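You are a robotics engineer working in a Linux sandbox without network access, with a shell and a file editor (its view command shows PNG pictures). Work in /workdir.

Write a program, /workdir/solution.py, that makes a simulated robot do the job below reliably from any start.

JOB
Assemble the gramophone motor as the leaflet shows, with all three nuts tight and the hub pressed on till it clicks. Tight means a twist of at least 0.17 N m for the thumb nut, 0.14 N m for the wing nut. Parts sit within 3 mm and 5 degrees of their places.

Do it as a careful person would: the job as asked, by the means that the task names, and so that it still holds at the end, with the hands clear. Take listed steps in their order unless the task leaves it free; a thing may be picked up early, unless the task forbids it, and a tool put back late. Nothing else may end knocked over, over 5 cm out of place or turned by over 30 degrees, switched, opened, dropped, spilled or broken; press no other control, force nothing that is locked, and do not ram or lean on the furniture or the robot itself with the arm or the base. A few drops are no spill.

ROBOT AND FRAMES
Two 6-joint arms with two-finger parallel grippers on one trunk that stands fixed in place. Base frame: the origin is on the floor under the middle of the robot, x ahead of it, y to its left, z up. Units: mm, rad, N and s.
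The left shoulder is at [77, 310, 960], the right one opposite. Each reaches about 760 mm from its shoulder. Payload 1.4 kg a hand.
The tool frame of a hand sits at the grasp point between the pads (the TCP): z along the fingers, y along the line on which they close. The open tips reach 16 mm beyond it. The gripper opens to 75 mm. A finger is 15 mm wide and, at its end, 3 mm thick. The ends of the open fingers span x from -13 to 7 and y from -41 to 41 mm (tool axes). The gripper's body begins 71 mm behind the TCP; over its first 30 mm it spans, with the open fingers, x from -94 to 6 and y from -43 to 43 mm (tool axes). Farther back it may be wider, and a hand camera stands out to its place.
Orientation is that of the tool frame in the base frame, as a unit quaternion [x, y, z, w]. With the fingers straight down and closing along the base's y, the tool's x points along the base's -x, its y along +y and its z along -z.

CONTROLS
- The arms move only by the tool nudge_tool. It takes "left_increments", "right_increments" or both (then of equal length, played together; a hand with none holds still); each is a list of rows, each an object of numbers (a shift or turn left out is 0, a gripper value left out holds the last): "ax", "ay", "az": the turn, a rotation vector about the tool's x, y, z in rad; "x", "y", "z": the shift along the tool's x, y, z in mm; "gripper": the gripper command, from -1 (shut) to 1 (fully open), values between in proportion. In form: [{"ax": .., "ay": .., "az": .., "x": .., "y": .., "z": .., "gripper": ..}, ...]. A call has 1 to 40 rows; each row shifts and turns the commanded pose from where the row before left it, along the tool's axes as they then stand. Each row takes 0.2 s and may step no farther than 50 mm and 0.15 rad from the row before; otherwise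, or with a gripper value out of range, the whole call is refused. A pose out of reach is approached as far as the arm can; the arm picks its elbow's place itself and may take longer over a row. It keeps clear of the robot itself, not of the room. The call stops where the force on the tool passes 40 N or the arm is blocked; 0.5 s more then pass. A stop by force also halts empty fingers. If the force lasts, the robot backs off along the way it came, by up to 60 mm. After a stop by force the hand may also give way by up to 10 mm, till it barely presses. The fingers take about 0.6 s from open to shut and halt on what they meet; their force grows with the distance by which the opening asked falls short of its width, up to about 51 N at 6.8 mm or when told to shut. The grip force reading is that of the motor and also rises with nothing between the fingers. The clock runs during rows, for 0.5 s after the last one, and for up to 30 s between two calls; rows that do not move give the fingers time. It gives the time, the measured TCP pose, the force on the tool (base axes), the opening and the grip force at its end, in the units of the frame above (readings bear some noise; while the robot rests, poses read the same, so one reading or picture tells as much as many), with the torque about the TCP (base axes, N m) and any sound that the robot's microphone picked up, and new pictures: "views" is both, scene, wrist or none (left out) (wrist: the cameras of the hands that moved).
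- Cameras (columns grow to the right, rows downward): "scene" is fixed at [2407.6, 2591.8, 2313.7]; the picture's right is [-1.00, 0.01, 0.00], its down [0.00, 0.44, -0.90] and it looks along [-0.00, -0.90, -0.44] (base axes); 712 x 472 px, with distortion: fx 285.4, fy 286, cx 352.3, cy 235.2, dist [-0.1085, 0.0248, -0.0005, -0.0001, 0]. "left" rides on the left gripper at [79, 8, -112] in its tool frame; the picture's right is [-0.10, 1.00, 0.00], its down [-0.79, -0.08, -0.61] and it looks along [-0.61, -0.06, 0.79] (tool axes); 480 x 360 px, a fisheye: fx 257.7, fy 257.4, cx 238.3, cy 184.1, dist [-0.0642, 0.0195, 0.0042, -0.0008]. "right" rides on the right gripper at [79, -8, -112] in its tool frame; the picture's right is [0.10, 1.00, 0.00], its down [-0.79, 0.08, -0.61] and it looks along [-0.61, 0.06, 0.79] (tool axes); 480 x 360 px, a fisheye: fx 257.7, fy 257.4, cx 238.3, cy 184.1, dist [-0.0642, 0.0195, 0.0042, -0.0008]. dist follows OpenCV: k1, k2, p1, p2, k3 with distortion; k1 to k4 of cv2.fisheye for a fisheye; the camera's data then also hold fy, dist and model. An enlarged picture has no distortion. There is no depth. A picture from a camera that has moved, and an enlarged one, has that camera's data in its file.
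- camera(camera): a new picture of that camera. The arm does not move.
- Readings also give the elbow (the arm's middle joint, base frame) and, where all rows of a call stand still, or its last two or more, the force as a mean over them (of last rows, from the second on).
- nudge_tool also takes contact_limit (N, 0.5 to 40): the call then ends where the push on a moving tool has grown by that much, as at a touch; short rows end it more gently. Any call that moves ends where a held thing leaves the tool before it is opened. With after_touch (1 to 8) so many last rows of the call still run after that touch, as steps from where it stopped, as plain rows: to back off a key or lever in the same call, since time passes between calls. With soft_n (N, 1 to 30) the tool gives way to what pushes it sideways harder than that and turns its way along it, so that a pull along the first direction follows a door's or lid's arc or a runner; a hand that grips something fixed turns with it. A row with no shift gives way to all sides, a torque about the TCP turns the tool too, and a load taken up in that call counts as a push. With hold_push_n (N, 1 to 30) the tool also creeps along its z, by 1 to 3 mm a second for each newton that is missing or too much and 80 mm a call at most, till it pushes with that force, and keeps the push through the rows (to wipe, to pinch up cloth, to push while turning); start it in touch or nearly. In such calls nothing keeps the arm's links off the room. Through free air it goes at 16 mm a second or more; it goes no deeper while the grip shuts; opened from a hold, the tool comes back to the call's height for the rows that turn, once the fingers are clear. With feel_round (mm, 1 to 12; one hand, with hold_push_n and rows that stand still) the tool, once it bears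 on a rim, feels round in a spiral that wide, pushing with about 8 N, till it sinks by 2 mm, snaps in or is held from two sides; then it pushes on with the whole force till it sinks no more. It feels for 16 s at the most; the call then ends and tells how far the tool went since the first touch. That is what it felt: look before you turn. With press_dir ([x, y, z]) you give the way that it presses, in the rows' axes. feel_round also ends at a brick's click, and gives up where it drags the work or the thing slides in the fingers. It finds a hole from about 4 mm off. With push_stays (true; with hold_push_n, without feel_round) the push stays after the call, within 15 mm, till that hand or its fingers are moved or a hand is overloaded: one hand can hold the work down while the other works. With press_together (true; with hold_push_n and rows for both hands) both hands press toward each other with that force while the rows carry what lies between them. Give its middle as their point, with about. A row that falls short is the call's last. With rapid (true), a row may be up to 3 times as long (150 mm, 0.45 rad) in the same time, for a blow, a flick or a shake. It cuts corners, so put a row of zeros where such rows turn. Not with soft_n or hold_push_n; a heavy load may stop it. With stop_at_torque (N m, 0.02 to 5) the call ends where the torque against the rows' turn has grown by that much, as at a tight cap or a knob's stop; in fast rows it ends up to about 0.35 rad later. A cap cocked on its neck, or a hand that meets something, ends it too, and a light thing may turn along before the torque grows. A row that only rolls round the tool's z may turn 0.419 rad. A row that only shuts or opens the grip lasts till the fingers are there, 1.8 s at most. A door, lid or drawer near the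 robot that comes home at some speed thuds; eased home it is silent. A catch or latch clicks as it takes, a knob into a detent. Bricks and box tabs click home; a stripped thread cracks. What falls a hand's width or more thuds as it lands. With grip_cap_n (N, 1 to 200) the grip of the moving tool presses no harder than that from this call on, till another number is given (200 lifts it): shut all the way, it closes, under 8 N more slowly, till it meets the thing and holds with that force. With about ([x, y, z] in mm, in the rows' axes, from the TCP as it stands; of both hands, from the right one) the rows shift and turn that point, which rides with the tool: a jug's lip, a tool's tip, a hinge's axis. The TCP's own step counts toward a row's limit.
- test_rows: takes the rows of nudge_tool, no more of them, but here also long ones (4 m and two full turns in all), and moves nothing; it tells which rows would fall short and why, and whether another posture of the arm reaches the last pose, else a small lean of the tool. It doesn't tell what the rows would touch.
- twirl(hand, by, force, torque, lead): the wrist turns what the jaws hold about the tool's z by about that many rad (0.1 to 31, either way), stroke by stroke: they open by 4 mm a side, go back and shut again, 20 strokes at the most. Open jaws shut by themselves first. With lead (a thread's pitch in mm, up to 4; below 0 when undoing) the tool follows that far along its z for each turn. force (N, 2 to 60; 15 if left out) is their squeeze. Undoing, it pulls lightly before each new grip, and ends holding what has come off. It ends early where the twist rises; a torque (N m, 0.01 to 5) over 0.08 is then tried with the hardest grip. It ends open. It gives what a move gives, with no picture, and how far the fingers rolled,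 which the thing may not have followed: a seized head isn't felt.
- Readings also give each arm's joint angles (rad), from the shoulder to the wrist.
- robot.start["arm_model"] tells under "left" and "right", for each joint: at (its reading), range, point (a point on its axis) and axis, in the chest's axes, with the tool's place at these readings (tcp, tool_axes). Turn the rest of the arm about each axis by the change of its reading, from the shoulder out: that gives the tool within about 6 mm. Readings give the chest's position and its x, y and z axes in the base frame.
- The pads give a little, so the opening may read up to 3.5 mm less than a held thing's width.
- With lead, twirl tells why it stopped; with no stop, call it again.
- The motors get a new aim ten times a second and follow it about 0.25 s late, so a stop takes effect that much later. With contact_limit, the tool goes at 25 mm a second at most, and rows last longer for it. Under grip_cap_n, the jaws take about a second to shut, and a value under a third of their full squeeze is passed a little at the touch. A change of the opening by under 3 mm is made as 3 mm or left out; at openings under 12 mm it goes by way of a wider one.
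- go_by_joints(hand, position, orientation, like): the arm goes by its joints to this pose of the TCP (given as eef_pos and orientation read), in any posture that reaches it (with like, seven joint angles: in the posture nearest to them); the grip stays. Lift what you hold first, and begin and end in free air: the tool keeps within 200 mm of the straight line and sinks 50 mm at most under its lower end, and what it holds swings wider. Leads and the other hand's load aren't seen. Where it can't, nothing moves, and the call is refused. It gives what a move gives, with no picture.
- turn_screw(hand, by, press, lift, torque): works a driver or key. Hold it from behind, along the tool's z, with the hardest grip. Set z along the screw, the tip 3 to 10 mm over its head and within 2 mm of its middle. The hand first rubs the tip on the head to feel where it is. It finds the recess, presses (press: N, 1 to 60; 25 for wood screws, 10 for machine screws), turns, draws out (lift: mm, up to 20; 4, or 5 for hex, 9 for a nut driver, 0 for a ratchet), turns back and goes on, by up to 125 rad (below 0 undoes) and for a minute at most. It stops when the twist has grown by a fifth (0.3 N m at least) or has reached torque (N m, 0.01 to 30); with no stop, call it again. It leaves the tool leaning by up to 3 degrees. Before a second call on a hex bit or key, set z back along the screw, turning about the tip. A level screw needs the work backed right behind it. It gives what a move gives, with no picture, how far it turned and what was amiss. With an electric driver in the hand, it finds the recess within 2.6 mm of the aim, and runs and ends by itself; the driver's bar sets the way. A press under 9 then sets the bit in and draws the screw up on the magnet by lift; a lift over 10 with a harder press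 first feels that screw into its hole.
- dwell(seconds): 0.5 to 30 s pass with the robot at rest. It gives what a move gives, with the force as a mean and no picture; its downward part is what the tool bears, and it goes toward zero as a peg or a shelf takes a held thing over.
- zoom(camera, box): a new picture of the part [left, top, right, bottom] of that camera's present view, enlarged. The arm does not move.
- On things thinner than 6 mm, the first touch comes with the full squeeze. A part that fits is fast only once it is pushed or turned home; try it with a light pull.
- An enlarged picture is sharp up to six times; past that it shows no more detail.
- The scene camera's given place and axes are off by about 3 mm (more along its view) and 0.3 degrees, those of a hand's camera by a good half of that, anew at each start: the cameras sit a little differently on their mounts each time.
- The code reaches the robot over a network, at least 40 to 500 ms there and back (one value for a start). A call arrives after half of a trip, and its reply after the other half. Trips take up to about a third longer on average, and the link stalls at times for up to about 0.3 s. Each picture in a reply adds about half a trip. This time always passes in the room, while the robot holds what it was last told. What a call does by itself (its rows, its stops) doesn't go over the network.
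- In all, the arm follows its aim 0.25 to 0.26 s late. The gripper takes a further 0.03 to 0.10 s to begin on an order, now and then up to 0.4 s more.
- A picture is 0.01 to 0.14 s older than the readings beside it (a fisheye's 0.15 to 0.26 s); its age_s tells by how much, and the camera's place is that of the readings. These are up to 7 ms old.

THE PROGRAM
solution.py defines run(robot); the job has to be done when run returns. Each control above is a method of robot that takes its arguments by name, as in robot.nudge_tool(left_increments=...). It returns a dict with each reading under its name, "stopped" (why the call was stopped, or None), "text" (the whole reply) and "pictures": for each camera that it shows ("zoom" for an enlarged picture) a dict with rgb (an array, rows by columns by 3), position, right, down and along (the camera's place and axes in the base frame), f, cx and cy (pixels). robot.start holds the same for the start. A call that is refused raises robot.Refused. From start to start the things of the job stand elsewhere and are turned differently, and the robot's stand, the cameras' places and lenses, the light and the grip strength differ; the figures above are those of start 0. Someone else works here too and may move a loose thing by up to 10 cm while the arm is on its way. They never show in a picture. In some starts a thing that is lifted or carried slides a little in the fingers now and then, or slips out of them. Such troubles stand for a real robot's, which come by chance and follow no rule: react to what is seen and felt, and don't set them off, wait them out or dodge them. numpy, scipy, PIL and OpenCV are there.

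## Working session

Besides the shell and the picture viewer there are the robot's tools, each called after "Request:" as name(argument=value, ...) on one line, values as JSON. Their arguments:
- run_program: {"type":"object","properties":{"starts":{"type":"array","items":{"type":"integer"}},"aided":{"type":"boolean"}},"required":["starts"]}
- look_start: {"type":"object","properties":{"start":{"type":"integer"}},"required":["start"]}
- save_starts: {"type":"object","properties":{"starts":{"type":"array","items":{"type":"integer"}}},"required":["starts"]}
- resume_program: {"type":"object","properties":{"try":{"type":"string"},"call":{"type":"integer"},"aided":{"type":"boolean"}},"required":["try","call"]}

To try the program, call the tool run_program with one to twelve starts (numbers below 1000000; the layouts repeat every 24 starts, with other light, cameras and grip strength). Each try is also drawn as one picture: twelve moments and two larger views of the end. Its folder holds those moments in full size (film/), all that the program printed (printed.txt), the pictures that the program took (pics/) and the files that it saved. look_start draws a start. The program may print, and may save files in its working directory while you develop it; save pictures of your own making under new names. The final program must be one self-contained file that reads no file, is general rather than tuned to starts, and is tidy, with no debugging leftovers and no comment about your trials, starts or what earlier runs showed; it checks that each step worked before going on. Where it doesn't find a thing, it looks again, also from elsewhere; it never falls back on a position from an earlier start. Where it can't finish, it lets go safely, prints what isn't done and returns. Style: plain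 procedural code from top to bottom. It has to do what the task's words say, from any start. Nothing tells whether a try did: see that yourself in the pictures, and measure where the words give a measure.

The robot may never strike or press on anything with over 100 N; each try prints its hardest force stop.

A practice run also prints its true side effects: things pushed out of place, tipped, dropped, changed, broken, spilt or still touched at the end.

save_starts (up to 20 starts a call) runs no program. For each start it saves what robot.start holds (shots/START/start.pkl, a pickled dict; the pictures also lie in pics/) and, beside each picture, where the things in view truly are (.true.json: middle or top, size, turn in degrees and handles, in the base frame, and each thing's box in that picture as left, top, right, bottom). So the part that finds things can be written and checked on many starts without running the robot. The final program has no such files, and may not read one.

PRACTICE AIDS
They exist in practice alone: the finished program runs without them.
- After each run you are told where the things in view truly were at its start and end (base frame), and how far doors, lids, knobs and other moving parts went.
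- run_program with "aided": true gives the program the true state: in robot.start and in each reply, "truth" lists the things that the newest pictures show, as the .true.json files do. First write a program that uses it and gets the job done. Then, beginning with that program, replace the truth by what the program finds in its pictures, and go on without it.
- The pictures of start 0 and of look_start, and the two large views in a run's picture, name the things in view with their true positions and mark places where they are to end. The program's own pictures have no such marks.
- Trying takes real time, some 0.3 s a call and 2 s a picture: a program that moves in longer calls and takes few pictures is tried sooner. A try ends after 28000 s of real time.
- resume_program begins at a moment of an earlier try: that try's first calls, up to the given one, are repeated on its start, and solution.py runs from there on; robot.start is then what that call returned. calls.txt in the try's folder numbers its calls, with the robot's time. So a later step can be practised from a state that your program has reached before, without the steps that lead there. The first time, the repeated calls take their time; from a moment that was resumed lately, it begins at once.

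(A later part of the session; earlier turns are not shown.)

```bash
cd /workdir && ls && cat mk.sh && wc -l src/*.py && cat src/10_math.py src/20_solids.py
```

```text
__pycache__
mk.sh
pics
runs
shots
solution.py
src
start0
tmp
#!/bin/bash
# ./mk.sh            final build;  ./mk.sh expN [state.pkl]   dev build
cd /workdir
cat src/[1-8][0-9]_*.py > solution.py
if [ -n "$1" ]; then
  cat src/devhook.py >> solution.py
  if [ -n "$2" ]; then python3 -c "
import base64,zlib,sys
print('STATE=',repr(base64.b64encode(zlib.compress(open('$2','rb').read(),9)).decode()))" >> solution.py; fi
  cat src/$1.py >> solution.py
fi
python3 -m py_compile solution.py && wc -l solution.py
  132 src/10_math.py
  167 src/20_solids.py
  165 src/25_things.py
  157 src/30_vision.py
  334 src/40_arm.py
   98 src/50_survey.py
   95 src/base0.py
   46 src/devhook.py
  149 src/eng0.py
   21 src/exp1.py
   28 src/exp2.py
   28 src/exp3.py
   32 src/exp4.py
   21 src/exp5.py
 1473 total
"""Assembles the gramophone motor. Lengths are in mm, angles in rad, poses are 4x4 matrices."""
from types import SimpleNamespace

import cv2
import numpy as np
from scipy.optimize import least_squares
from scipy.spatial import ConvexHull
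from scipy.spatial.transform import Rotation

job = SimpleNamespace()     # what is known while the job runs; filled in by run()


# ---------------------------------------------------------------- poses

UP = np.array([0.0, 0.0, 1.0])
DEG = np.pi / 180


def unit(v):
    v = np.asarray(v, float)
    return v / (np.linalg.norm(v, axis=-1, keepdims=True) + 1e-12)


def rot(v):
    return cv2.Rodrigues(np.asarray(v, float))[0]


def rotvec(R):
    return Rotation.from_matrix(R).as_rotvec()


def pose(R=np.eye(3), p=(0, 0, 0)):
    T = np.eye(4)
    T[:3, :3], T[:3, 3] = R, p
    return T


def shift(x, y, z):
    return pose(p=(x, y, z))


def spin(angle):
    return pose(rot([0, 0, angle]))


def inv(T):
    return pose(T[:3, :3].T, -T[:3, :3].T @ T[:3, 3])


def apply(T, points):
    return np.asarray(points, float) @ T[:3, :3].T + T[:3, 3]


def twist(x, pivot=np.zeros(3)):
    """The motion that turns by x[3:] about the pivot and shifts by x[:3]."""
    R = rot(x[3:])
    return pose(R, pivot + x[:3] - R @ pivot)


def untwist(T, pivot=np.zeros(3)):
    return np.r_[apply(T, pivot) - pivot, rotvec(T[:3, :3])]


def turn_onto(a, b):
    """The least rotation that takes direction a to direction b."""
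    a, b = unit(a), unit(b)
    axis = np.cross(a, b)
    if np.linalg.norm(axis) < 1e-9:
        axis = np.cross(a, [0.6, 0.8, 0.0])
    return rot(unit(axis) * np.arccos(np.clip(a @ b, -1, 1)))


def angle_between(a, b):
    return np.arccos(np.clip(unit(a) @ unit(b), -1, 1))


def heading(T):
    return np.arctan2(T[1, 0], T[0, 0])


def wrap(angle, period=2 * np.pi):
    return (angle + period / 2) % period - period / 2


def downward(yaw, lean):
    """Fingers down with the camera behind them, facing yaw, the tips leaning forward by lean."""
    return rot([0, 0, yaw]) @ rot([0, -lean, 0]) @ np.diag([-1.0, 1.0, -1.0])


# ---------------------------------------------------------------- the arms' geometry

HANDS = {'left': 1.0, 'right': -1.0}
WRIST = np.array([-44.0, 0.0, -166.3])
UPPER_ARM, FOREARM, WRIST_LINK, ELBOW_BEND = 264.0, 252.2, 74.0, 0.2401
JOINT_LOW = np.array([-2.583, -1.536, ELBOW_BEND, -1.536, 0.035, -2.059])
JOINT_HIGH = np.array([3.019, 2.059, 3.054, 1.536, 3.107, 2.059])


def shoulder(hand):
    return np.array([60.0, 300.0 * HANDS[hand], 960.0])


def forward(hand, q):
    """The tool's pose at six joint angles."""
    side = HANDS[hand]
    a, b, c = q[1], q[1] + q[2] - ELBOW_BEND, q[1] + q[2] + q[3]
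    out = 20 + UPPER_ARM * np.sin(a) + FOREARM * np.sin(b) + WRIST_LINK * np.sin(c)
    up = UPPER_ARM * np.cos(a) + FOREARM * np.cos(b) + WRIST_LINK * np.cos(c)
    swing = rot([0, 0, -side * q[0]])
    R = swing @ rot([0, c, 0]) @ rot([side * (np.pi / 2 - q[4]), 0, 0]) @ rot([0, 0, -side * q[5]])
    return pose(R, shoulder(hand) + swing @ [out, 0, up] - R @ WRIST)


def backward(hand, T):
    """The six joint angles for a pose of the tool, or None if it is too far."""
    side = HANDS[hand]
    w = apply(T, WRIST) - shoulder(hand)
    swing = np.arctan2(w[1], w[0])
    R = rot([0, 0, -swing]) @ T[:3, :3]
    c = np.arctan2(R[0, 2], R[2, 2]) % (2 * np.pi)
    out = np.hypot(w[0], w[1]) - 20 - WRIST_LINK * np.sin(c)
    up = w[2] - WRIST_LINK * np.cos(c)
    cosine = (out ** 2 + up ** 2 - UPPER_ARM ** 2 - FOREARM ** 2) / (2 * UPPER_ARM * FOREARM)
    if abs(cosine) > 1:
        return None
    bend = np.arccos(cosine)
    a = np.arctan2(out, up) - np.arctan2(FOREARM * np.sin(bend), UPPER_ARM + FOREARM * cosine)
    return np.array([-side * swing, a, bend + ELBOW_BEND, c - a - bend - ELBOW_BEND,
                     np.pi / 2 + side * np.arcsin(np.clip(R[1, 2], -1, 1)),
                     -side * np.arctan2(R[1, 0], R[1, 1])])


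# ---------------------------------------------------------------- solids
# A solid holds samples of its visible edges, the rods and convex hulls that hide things behind
# them, and coloured convex lumps that stand for its bulk.

SAMPLE = 0.5
POINT, ALONG, FACE_A, FACE_B, BRIGHT = (slice(i, i + 3) for i in range(0, 15, 3))
LIMB, CREASE, TOOTH = 15, 16, 17


def solid():
    return SimpleNamespace(edges=np.zeros((0, 18)), rods=np.zeros((0, 5)), hulls=[], lumps=[])


def add_edge(m, points, along, face_a, face_b, bright=(0, 0, 0), limb=0.0, crease=1.0, tooth=0.0):
    """bright points to the edge's brighter side; limb is the radius of a round flank; crease is the
    edge's weight where both of its faces show."""
    rows = np.zeros((len(points), 18))
    for columns, value in ((POINT, points), (ALONG, along), (FACE_A, face_a), (FACE_B, face_b),
                           (BRIGHT, bright), (LIMB, limb), (CREASE, crease), (TOOTH, tooth)):
        rows[:, columns] = value
    m.edges = np.vstack([m.edges, rows])


def steps_along(length):
    count = max(1, int(length / SAMPLE))
    return (np.arange(count) + 0.5) / count


def add_line(m, a, b, face_a, face_b, **kind):
    a, b = np.asarray(a, float), np.asarray(b, float)
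    points = a + np.outer(steps_along(np.linalg.norm(b - a)), b - a)
    add_edge(m, points, unit(b - a), face_a, face_b, **kind)


def spokes(angles):
    return np.c_[np.cos(angles), np.sin(angles), np.zeros(len(angles))]


def add_ring(m, centre, radius, face_a, face_b, hole=False):
    """The faces' normals are given as (outward, upward)."""
    out = spokes(2 * np.pi * steps_along(2 * np.pi * radius))
    add_edge(m, centre + radius * out, np.cross(UP, out), face_a[0] * out + face_a[1] * UP,
             face_b[0] * out + face_b[1] * UP, bright=out * hole)


def add_bore(m, x, y, z, radius, facing=1):
    add_ring(m, (x, y, z), radius, (0, facing), (0, facing), hole=True)


def add_rod(m, colour, x, y, radius, z0, z1, top_radius=None):
    top_radius = top_radius or radius
    m.rods = np.vstack([m.rods, (x, y, min(radius, top_radius), z0, z1)])
    out = spokes(np.arange(20) * np.pi / 10)
    m.lumps.append((np.vstack([(x, y, z0) + radius * out, (x, y, z1) + top_radius * out]), colour))


def add_lathe(m, colour, profile, x=0.0, y=0.0):
    """A turned piece; its profile of (radius, height) runs from below up. Inner corners get a ring."""
    profile = np.array(profile, float)
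    normals = unit(np.diff(profile, axis=0)[:, ::-1] * [1, -1])
    for (radius, z), before, after in zip(profile[1:], normals, normals[1:]):
        add_ring(m, (x, y, z), radius, before, after)
    for (r0, z0), (r1, z1) in zip(profile, profile[1:]):
        if z1 > z0:
            add_rod(m, colour, x, y, r0, z0, z1, r1)
            t = steps_along(z1 - z0)
            for side in (1, -1):
                add_edge(m, (x, y, z0) + np.outer(t * (z1 - z0), UP), UP, 0, 0,
                         limb=side * (r0 + t * (r1 - r0)))


def add_post(m, x, y, radius, z0, z1, point, tip_radius):
    add_lathe(m, 'steel', [(radius, z0), (radius, z1 - point), (tip_radius, z1), (0, z1)], x, y)


def add_hull(m, colour, corners):
    corners = np.asarray(corners, float)
    m.hulls.append(np.unique(ConvexHull(corners).equations.round(4), axis=0))
    m.lumps.append((corners, colour))


def add_prism(m, colour, base, rise, dark=False, skip=(), **kind):
    """A convex polygon drawn out along rise; the sides listed in skip get no edges."""
    base, rise = np.asarray(base, float), np.asarray(rise, float)
    add_hull(m, colour, np.vstack([base, base + rise]))
    up, following = unit(rise), np.roll(base, -1, 0)
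    outs = unit(np.cross(following - base, up))
    outs *= np.sign(((base - base.mean(0)) * outs).sum(1))[:, None]
    for i, (a, b, out) in enumerate(zip(base, following, outs)):
        if i in skip:
            continue
        lines = [(a, b, -up), (a + rise, b + rise, up)]
        if (i - 1) % len(base) not in skip:
            lines.append((a, a + rise, outs[i - 1]))
        for start, end, face in lines:
            add_line(m, start, end, out, face, bright=(out + face) * dark, **kind)


def oblong(x0, x1, y0, y1, z):
    return np.array([(x0, y0, z), (x1, y0, z), (x1, y1, z), (x0, y1, z)], float)


def add_box(m, colour, x0, x1, y0, y1, z0, z1, **kind):
    add_prism(m, colour, oblong(x0, x1, y0, y1, z0), (0, 0, z1 - z0), **kind)


def add_gear(m, colour, count, tooth, z0, z1, uprights=False):
    """tooth lists the corners of one tooth as (fraction of the pitch, radius)."""
    radii = [radius for _, radius in tooth]
    add_rod(m, colour, 0, 0, max(radii), z0, z1)
    m.rods[-1, 2] = min(radii)
    angles = [(i + part) * 2 * np.pi / count for i in range(count) for part, _ in tooth]
    corners = spokes(angles) * np.tile(radii, count)[:, None]
    outs = unit(np.cross(np.roll(corners, -1, 0) - corners, UP))
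    for i, (a, b, out) in enumerate(zip(corners, np.roll(corners, -1, 0), outs)):
        add_line(m, a + z1 * UP, b + z1 * UP, out, UP, tooth=1)
        add_line(m, a + z0 * UP, b + z0 * UP, out, -UP, tooth=1, crease=0)
        if uprights and radii[i % len(tooth)] == max(radii):
            add_line(m, a + z0 * UP, a + z1 * UP, out, outs[i - 1], tooth=1)


def spur(root, tip):
    return [(-0.4, root), (-0.1, tip), (0.1, tip), (0.4, root)]


def joined(pieces):
    """One solid from upright (solid, pose) pieces; how their teeth are turned counts as unknown."""
    whole = solid()
    for m, T in pieces:
        edges = m.edges[m.edges[:, TOOTH] == 0]
        edges[:, :15] = (edges[:, :15].reshape(-1, 3) @ T[:3, :3].T).reshape(-1, 15)
        edges[:, POINT] += T[:3, 3]
        whole.edges = np.vstack([whole.edges, edges])
        for x, y, radius, z0, z1 in m.rods:
            x, y, lift = apply(T, (x, y, 0))
            whole.rods = np.vstack([whole.rods, (x, y, radius, z0 + lift, z1 + lift)])
        whole.hulls += [planes @ inv(T) for planes in m.hulls]
        whole.lumps += [(apply(T, corners), colour) for corners, colour in m.lumps]
    return whole


def corners_of(m):
    return np.vstack([corners for corners, _ in m.lumps])


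def hidden(m, eye, points, inset=0.25):
    """Which of the points the solid hides from the eye; all in the solid's frame."""
    rays = eye - points
    x, y, radius, z0, z1 = m.rods.T
    px, py = points[:, :1] - x, points[:, 1:2] - y
    a = (rays[:, :2] ** 2).sum(1)[:, None] + 1e-9
    b = px * rays[:, :1] + py * rays[:, 1:2]
    square = b * b - a * (px * px + py * py - (radius - inset) ** 2)
    root = np.sqrt(np.maximum(square, 0))
    low = (z0 + inset / 2 - points[:, 2:]) / (rays[:, 2:] + 1e-9)
    high = (z1 - inset / 2 - points[:, 2:]) / (rays[:, 2:] + 1e-9)
    enter = np.maximum(np.maximum((-b - root) / a, np.minimum(low, high)), 0)
    leave = np.minimum(np.minimum((-b + root) / a, np.maximum(low, high)), 1)
    covered = ((square > 0) & (enter < leave)).any(1)
    for planes in m.hulls:
        rate = rays @ planes[:, :3].T + 1e-9
        t = -(points @ planes[:, :3].T + planes[:, 3] + inset) / rate
        enter = np.maximum(np.where(rate < 0, t, 0).max(1), 0)
        covered |= enter < np.minimum(np.where(rate > 0, t, 1).min(1), 1)
    return covered
```

```bash
cd /workdir && cat src/25_things.py src/30_vision.py
```

```text
# ---------------------------------------------------------------- the things of the job
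# Each stands on z = 0, and a part's origin lies on the axis of its bore. The bed's own frame (x away
# from the robot, y to its left) is the frame in which all the work is planned.

STUD, ARBOR, WHEEL_POST, BUSH, GOVERNOR_POST = 100.0, 50.0, 5.0, -31.0, -59.0     # y on the bed
PLATE_TOP, WASHER_TOP, BRIDGE_LEVEL, BRIDGE_TOP = 16.0, 18.0, 78.0, 86.0          # z on the bed
BRAKE_X, BRAKE_PINS = -31.0, (-46.0, -72.0)
PAWL_PIN, STOP_PIN = (10.9, 23.5), (-5.0, 20.55)
BOARD_TOP, TABLE_TOP = 0.0, -12.0
BOARD = (-140.0, 160.0, -400.0, 400.0)                                            # the board under the bed


def make_bed():
    m = solid()
    add_box(m, 'dark', -54.6, 54.6, -119.6, 119.6, 0.4, 15.6, dark=True, crease=0)
    label = oblong(-52, -38, 0, 100, PLATE_TOP)
    for a, b in zip(label, np.roll(label, -1, 0)):
        add_line(m, a, b, UP, UP, bright=unit(np.cross(UP, b - a)))
    for y in (STUD, -STUD):
        add_post(m, 0, y, 3, PLATE_TOP, 103, 1.5, 2)
    for y, washer, radius, top, point, tip in ((ARBOR, 7.95, 4, 105, 1.6, 2.95), (WHEEL_POST, 6.95, 3, 85, 2, 1.2),
                                               (GOVERNOR_POST, 6.35, 2.45, 85, 2, 1)):
        add_lathe(m, 'brass', [(washer, PLATE_TOP), (washer, WASHER_TOP), (0, WASHER_TOP)], 0, y)
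        add_post(m, 0, y, radius, WASHER_TOP, top, point, tip)
    add_lathe(m, 'brass', [(7.9, PLATE_TOP), (7.9, 36), (0, 36)], 0, BUSH)
    add_bore(m, 0, BUSH, 36, 3.6)
    for y in BRAKE_PINS:
        add_post(m, BRAKE_X, y, 2.25, PLATE_TOP, 25.1, 1.5, 1.4)
    return m


def make_barrel():
    m = solid()
    add_gear(m, 'brass', 72, spur(34.75, 37), 0, 4)
    add_lathe(m, 'dark', [(40, 4), (29, 4), (29, 30.7), (0, 30.7)])
    add_lathe(m, 'brass', [(8.8, 30.7), (8.8, 32), (0, 32)])
    add_bore(m, 0, 0, 32, 4.25)
    add_bore(m, 0, 0, 0, 4.25, facing=-1)
    return m


def make_spindle():
    m = solid()
    add_lathe(m, 'steel', [(0, 0), (2, 0), (3.45, 2), (3.45, 21.5)])
    add_gear(m, 'red', 44, spur(20.8, 22.8), 21.5, 25.5)
    add_lathe(m, 'steel', [(9, 25.5), (3.45, 25.5), (3.45, 35)])
    add_lathe(m, 'steel', [(8.7, 35), (8.7, 48)])
    add_lathe(m, 'steel', [(8, 48), (3.45, 48), (3.45, 88), (2, 90), (0, 90)])
    return m


def make_second_wheel():
    m = solid()
    add_lathe(m, 'steel', [(9.3, 0), (9.3, 11)])
    add_lathe(m, 'brass', [(6.3, 11), (6.3, 34)])
    add_gear(m, 'brass', 56, spur(26.9, 29), 34, 38)
    add_lathe(m, 'brass', [(20, 38), (9, 38), (9, 55.7), (0, 55.7)])
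    add_bore(m, 0, 0, 55.9, 3.15)
    return m


def make_governor():
    m = solid()
    add_lathe(m, 'steel', [(0, 0), (5, 0), (5, 17), (6.7, 17), (6.7, 27), (4.75, 27), (4.75, 50.6)])
    add_rod(m, 'dark', 0, 0, 13, 37, 47)
    add_lathe(m, 'brass', [(0, 50.6), (16, 50.6), (16, 58), (0, 58)])
    add_bore(m, 0, 0, 58, 2.55)
    return m


def make_brake():
    m = solid()
    add_box(m, 'red', -8.8, 8.8, -18.85, 18.85, 0, 10)
    add_box(m, 'red', -5.75, 6.8, -6.8, 6.8, 10, 61)
    add_box(m, 'steel', 6.8, 14, -4.8, 4.8, 52, 60)
    for y in (-13, 13):
        add_bore(m, 0, y, 10, 2.9)
    return m


def make_pillar():
    m = solid()
    add_lathe(m, 'steel', [(0, 0.2), (8, 0.2), (8, 61.8), (0, 61.8)])
    add_bore(m, 0, 0, 62, 3.3)
    add_bore(m, 0, 0, 0, 3.3, facing=-1)
    return m


def make_bridge():
    m = solid()
    add_box(m, 'green', -20, 20, -116, 116, 0, 8)
    for y, radius in ((STUD, 3.45), (-STUD, 3.45), (ARBOR, 4.45), (WHEEL_POST, 3.5), (BUSH, 4.35), (GOVERNOR_POST, 2.95)):
        add_bore(m, 0, y, 8, radius)
    add_post(m, *PAWL_PIN, 2.15, 8, 19, 1.1, 1.1)
    add_post(m, *STOP_PIN, 1.5, 8, 15, 1, 0.6)
    return m


def make_thumb_nut():
    m = solid()
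    add_lathe(m, 'brass', [(0, 0), (7, 0), (7, 4.2), (11.7, 4.2), (11.7, 14), (0, 14)])
    add_bore(m, 0, 0, 14, 3.35)
    add_bore(m, 0, 0, 0, 3.35, facing=-1)
    return m


def make_ratchet():
    m = solid()
    add_gear(m, 'steel', 24, [(0, 17), (0.15, 19.6)], 0, 8, uprights=True)
    add_bore(m, 0, 0, 8, 4.28)
    add_bore(m, 0, 0, 0, 4.28, facing=-1)
    return m


def make_pawl():
    m = solid()
    add_lathe(m, 'dark', [(0, 0), (5.45, 0), (5.45, 10), (0, 10)])
    add_prism(m, 'dark', [(3.2, -3.7, 0), (20.5, -2, 0), (18.2, 3.05, 0), (3.2, 4.4, 0)], (0, 0, 10), skip=(3,))
    add_bore(m, 0, 0, 10, 2.5)
    add_bore(m, 0, 0, 0, 2.5, facing=-1)
    return m


def make_wing_nut():
    m = solid()
    add_lathe(m, 'steel', [(0, 0), (8, 0), (8, 11.4), (0, 11.4)])
    add_bore(m, 0, 0, 11.4, 4.5)
    add_bore(m, 0, 0, 0, 4.5, facing=-1)
    wing = [(8, 2.3), (21, 8.6), (21.5, 11), (21.5, 20), (13.2, 21), (8, 11.9)]
    for side in (1, -1):
        add_prism(m, 'steel', [(-2, side * y, z) for y, z in wing], (4, 0, 0), skip=(5,))
    return m


def make_hub():
    m = solid()
    add_lathe(m, 'steel', [(0, 0), (10.8, 0), (10.8, 12.6), (24, 12.6), (24, 20.8), (0, 20.8)])
    add_lathe(m, 'red', [(22.2, 20.8), (22.2, 21.8), (0, 21.8)])
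    add_lathe(m, 'steel', [(9, 21.8), (3.5, 21.8), (3.5, 29.5), (1.5, 32), (0, 32)])
    return m


def make_peg_board():
    m = solid()
    add_box(m, 'wood', -69.6, 69.6, -109.6, 109.6, 0.4, 7.6, crease=0.3)
    add_lathe(m, 'brass', [(11, 8), (11, 24), (0, 24)], 40, -75)
    return m


def make_bridge_rest():
    m = solid()
    for y in (-80, 80):
        add_box(m, 'wood', -30, 30, y - 5, y + 5, 0, 10)
    return m


def make_surroundings():
    """The board, and the room to leave for the leaflet that leans behind it."""
    m = solid()
    add_box(m, 'steel', *BOARD, TABLE_TOP, BOARD_TOP)
    for step in range(24):
        m.lumps.append((oblong(188 + 8 * step, 520, -290, 220, 14 * (step + 1)), 'steel'))
    return m


# ---------------------------------------------------------------- fitting solids to pictures

def make_view(rgb, f, centre, camera):
    """A pinhole picture with its colour gradients; camera is the camera's pose."""
    smooth = cv2.GaussianBlur(rgb.astype(np.float32), (0, 0), 1.0)
    gradient = np.dstack([cv2.Sobel(smooth, -1, dx, 1 - dx, scale=0.125) for dx in (1, 0)])
    faint = 1.5 + 2.5 * np.median(np.linalg.norm(gradient, axis=2))
    return SimpleNamespace(rgb=rgb, smooth=smooth, gx=gradient[..., :3].copy(), gy=gradient[..., 3:].copy(),
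                           faint=faint, f=f, centre=np.array(centre, float), camera=camera, blockers=[])


def project(view, points):
    q = apply(inv(view.camera), points)
    return view.f * q[..., :2] / np.maximum(q[..., 2:], 1.0) + view.centre


def ray_through(view, pixel):
    return unit(view.camera[:3, :3] @ np.r_[(np.asarray(pixel) - view.centre) / view.f, 1])


def pixel_size(view, point):
    return np.linalg.norm(point - view.camera[:3, 3]) / view.f


def in_sight(view, points, blockers=()):
    pixels = project(view, points)
    seen = ((pixels > 3) & (pixels < np.array(view.rgb.shape[1::-1]) - 4)).all(1)
    seen &= apply(inv(view.camera), points)[:, 2] > 20
    for m, T in list(view.blockers) + list(blockers):
        back, i = inv(T), np.flatnonzero(seen)
        seen[i] = ~hidden(m, apply(back, view.camera[:3, 3]), apply(back, points[i]))
    return seen


def own_outline(m, eye, spacing):
    """The edge samples of a solid that show from the eye, with round flanks moved to their limbs."""
    edges = m.edges[::max(1, int(spacing / SAMPLE))].copy()
    rays = eye - edges[:, POINT]
    faces = ((rays * edges[:, FACE_A]).sum(1) > 0).astype(int) + ((rays * edges[:, FACE_B]).sum(1) > 0)
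    edges[:, CREASE] = np.where(edges[:, LIMB] != 0, 1, np.choose(faces, [0, 1, edges[:, CREASE]]))
    edges, rays = edges[edges[:, CREASE] > 0], rays[edges[:, CREASE] > 0] * [1, 1, 0]
    radius, far = edges[:, LIMB:LIMB + 1], np.linalg.norm(rays, axis=1)[:, None] + 1e-9
    sine = np.minimum(abs(radius) / far, 1)
    edges[:, POINT] += (np.cross(UP, rays) * radius * np.sqrt(1 - sine ** 2) + rays * abs(radius) * sine) / far
    edges = edges[sine[:, 0] < 1]
    return edges[~hidden(m, eye, edges[:, POINT])]


def outline(view, m, T, blockers=(), spacing=3.0):
    """The visible edge samples of a solid at pose T, about spacing pixels apart."""
    size = pixel_size(view, apply(T, m.edges[::20, POINT].mean(0)))
    edges = own_outline(m, apply(inv(T), view.camera[:3, 3]), spacing * size)
    return edges[in_sight(view, apply(T, edges[:, POINT]), blockers)]


def in_picture(view, edges, T):
    """Pixels and normals of edge samples, and how a shift in space moves each along its normal."""
    M = inv(view.camera) @ T
    q, along = apply(M, edges[:, POINT]), edges[:, ALONG] @ M[:3, :3].T
    tangent = along[:, :2] * q[:, 2:] - q[:, :2] * along[:, 2:]
    normals = unit(tangent[:, ::-1] * [-1, 1])
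    slope = np.c_[normals, -(normals * q[:, :2]).sum(1) / q[:, 2]] * view.f / q[:, 2:]
    return view.f * q[:, :2] / q[:, 2:] + view.centre, normals, slope @ view.camera[:3, :3].T


def nearest_edges(view, pixels, normals, brighter, width):
    """For each sample the offset along its normal to the best edge within about width pixels, and
    how clear that edge is, from 0 to 1."""
    reach = int(np.ceil(2.5 * width)) + 1
    steps = np.arange(-reach, reach + 1)
    line = pixels[:, None] + steps[:, None] * normals[:, None]
    grids = [(line + k * normals[:, None, ::-1] * [-1, 1]).astype(np.float32) for k in (-1.0, 1.0)]
    gx, gy = (sum(cv2.remap(g, grid, None, cv2.INTER_LINEAR) for grid in grids) / 2 for g in (view.gx, view.gy))
    across = gx * normals[:, None, :1] + gy * normals[:, None, 1:]
    power = (across ** 2).sum(2)
    clear = power / (power + view.faint ** 2) * (power / ((gx ** 2 + gy ** 2).sum(2) + 1e-6)) ** 4
    clear *= np.where(across.sum(2) * brighter[:, None] < 0, 0.1, 1)
    size = np.sqrt(power)
    a, b, c = size[:, :-2], size[:, 1:-1], size[:, 2:]
    peak = (b > a) & (b >= c)
    offsets = steps[1:-1] + peak * 0.5 * (a - c) / np.minimum(a - 2 * b + c, -1e-6)
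    clear = peak * clear[:, 1:-1] * np.exp(-0.5 * (offsets / width) ** 2)
    best = np.arange(len(clear)), clear.argmax(1)
    return offsets[best], clear[best]


def matches(view, edges, T, width):
    pixels, normals, slope = in_picture(view, edges, T)
    brighter = (slope * (edges[:, BRIGHT] @ T[:3, :3].T)).sum(1)
    return (slope, *nearest_edges(view, pixels, normals, brighter, width))


def fit(views, m, T, spread, pivot=None, blockers=(), search=2.0, prior=None):
    """Moves a solid from pose T onto the edges in the pictures, looking about search mm far. spread
    tells how far its shift and its turn about the pivot may be expected to lie from the prior."""
    prior = T if prior is None else prior
    middle = apply(prior, corners_of(m).mean(0))
    pivot = middle if pivot is None else np.asarray(pivot, float)
    belief = np.diag(1 / np.square(spread, dtype=float))
    reaches = search * np.array([1, 1, 0.7, 0.5, 0.35, 0.2, 0.1, 0.1])
    for i, reach in enumerate(reaches):
        if i in (0, 2, 5):
            shown = [outline(view, m, T, blockers) for view in views]
        info, pull, found, total = np.zeros((6, 6)), np.zeros(6), 0.0, 0.0
        for view, edges in zip(views, shown):
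            if len(edges) == 0:
                continue
            width = np.clip(reach / pixel_size(view, middle), 1.2, 14) if i < 7 else 1.3
            slope, offsets, clear = matches(view, edges, T, width)
            J = np.c_[slope, np.cross(apply(T, edges[:, POINT]) - pivot, slope)]
            weights = clear * edges[:, CREASE] / (width + 0.5) ** 2
            info += J.T @ (J * weights[:, None])
            pull += J.T @ (weights * offsets)
            found, total = found + clear @ edges[:, CREASE], total + edges[:, CREASE].sum()
        step = np.linalg.solve(info + belief, pull - belief @ untwist(T @ inv(prior), pivot))
        T = twist(step, pivot) @ T
    return SimpleNamespace(pose=T, score=found / (total + 10), found=found, total=total, info=info, pivot=pivot)


def edge_maps(view, shrink):
    """How well an edge of each of twelve directions fits near each pixel of the shrunk picture."""
    small = cv2.resize(view.smooth, None, fx=1 / shrink, fy=1 / shrink, interpolation=cv2.INTER_AREA)
    gx, gy = (cv2.Sobel(small, -1, dx, 1 - dx, scale=0.125) for dx in (1, 0))
    whole = (gx ** 2 + gy ** 2).sum(2) + 1e-6
    faint = 5 + 3 * np.sqrt(np.median(whole))
    maps = []
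    for angle in np.arange(12) * np.pi / 12:
        power = ((gx * float(np.cos(angle)) + gy * float(np.sin(angle))) ** 2).sum(2)
        clear = power / (power + faint ** 2) * (power / whole) ** 4
        maps.append(cv2.GaussianBlur(cv2.dilate(clear, np.ones((3, 3))), (0, 0), 0.8))
    return np.array(maps, np.float32)


def sweep(view, m, poses, reach, grain, blockers=()):
    """Slides the solid over the picture, up to reach mm from each of the poses, in steps of about
    grain mm. Gives the best place for each pose, the best of them first."""
    middle = apply(poses[0], corners_of(m).mean(0))
    size = pixel_size(view, middle)
    shrink = max(1, int(round(grain / size)))
    span = int(reach / size / shrink) + 1
    maps = np.pad(edge_maps(view, shrink), ((0, 0), (span, span + 1), (span, span + 1)))
    windows = np.lib.stride_tricks.sliding_window_view(maps, (2 * span + 1,) * 2, axis=(1, 2))
    results = []
    for T in poses:
        edges = outline(view, m, T, blockers, spacing=2.5 * shrink)
        pixels, normals, _ = in_picture(view, edges, T)
        u, v = np.round((pixels.T + 0.5) / shrink - 0.5).astype(int)
        direction = np.round(np.arctan2(normals[:, 1], normals[:, 0]) * 12 / np.pi).astype(int) % 12
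        scores = windows[direction, v, u].sum(0) / (len(edges) + 10)
        best = np.unravel_index(scores.argmax(), scores.shape)
        here = project(view, middle)
        there = here + (np.array(best[::-1]) - span) * shrink
        turn = rotvec(turn_onto(ray_through(view, here), ray_through(view, there)))
        results.append((scores.max(), twist(np.r_[0, 0, 0, turn], view.camera[:3, 3]) @ T))
    return [T for _, T in sorted(results, key=lambda result: -result[0])]
```

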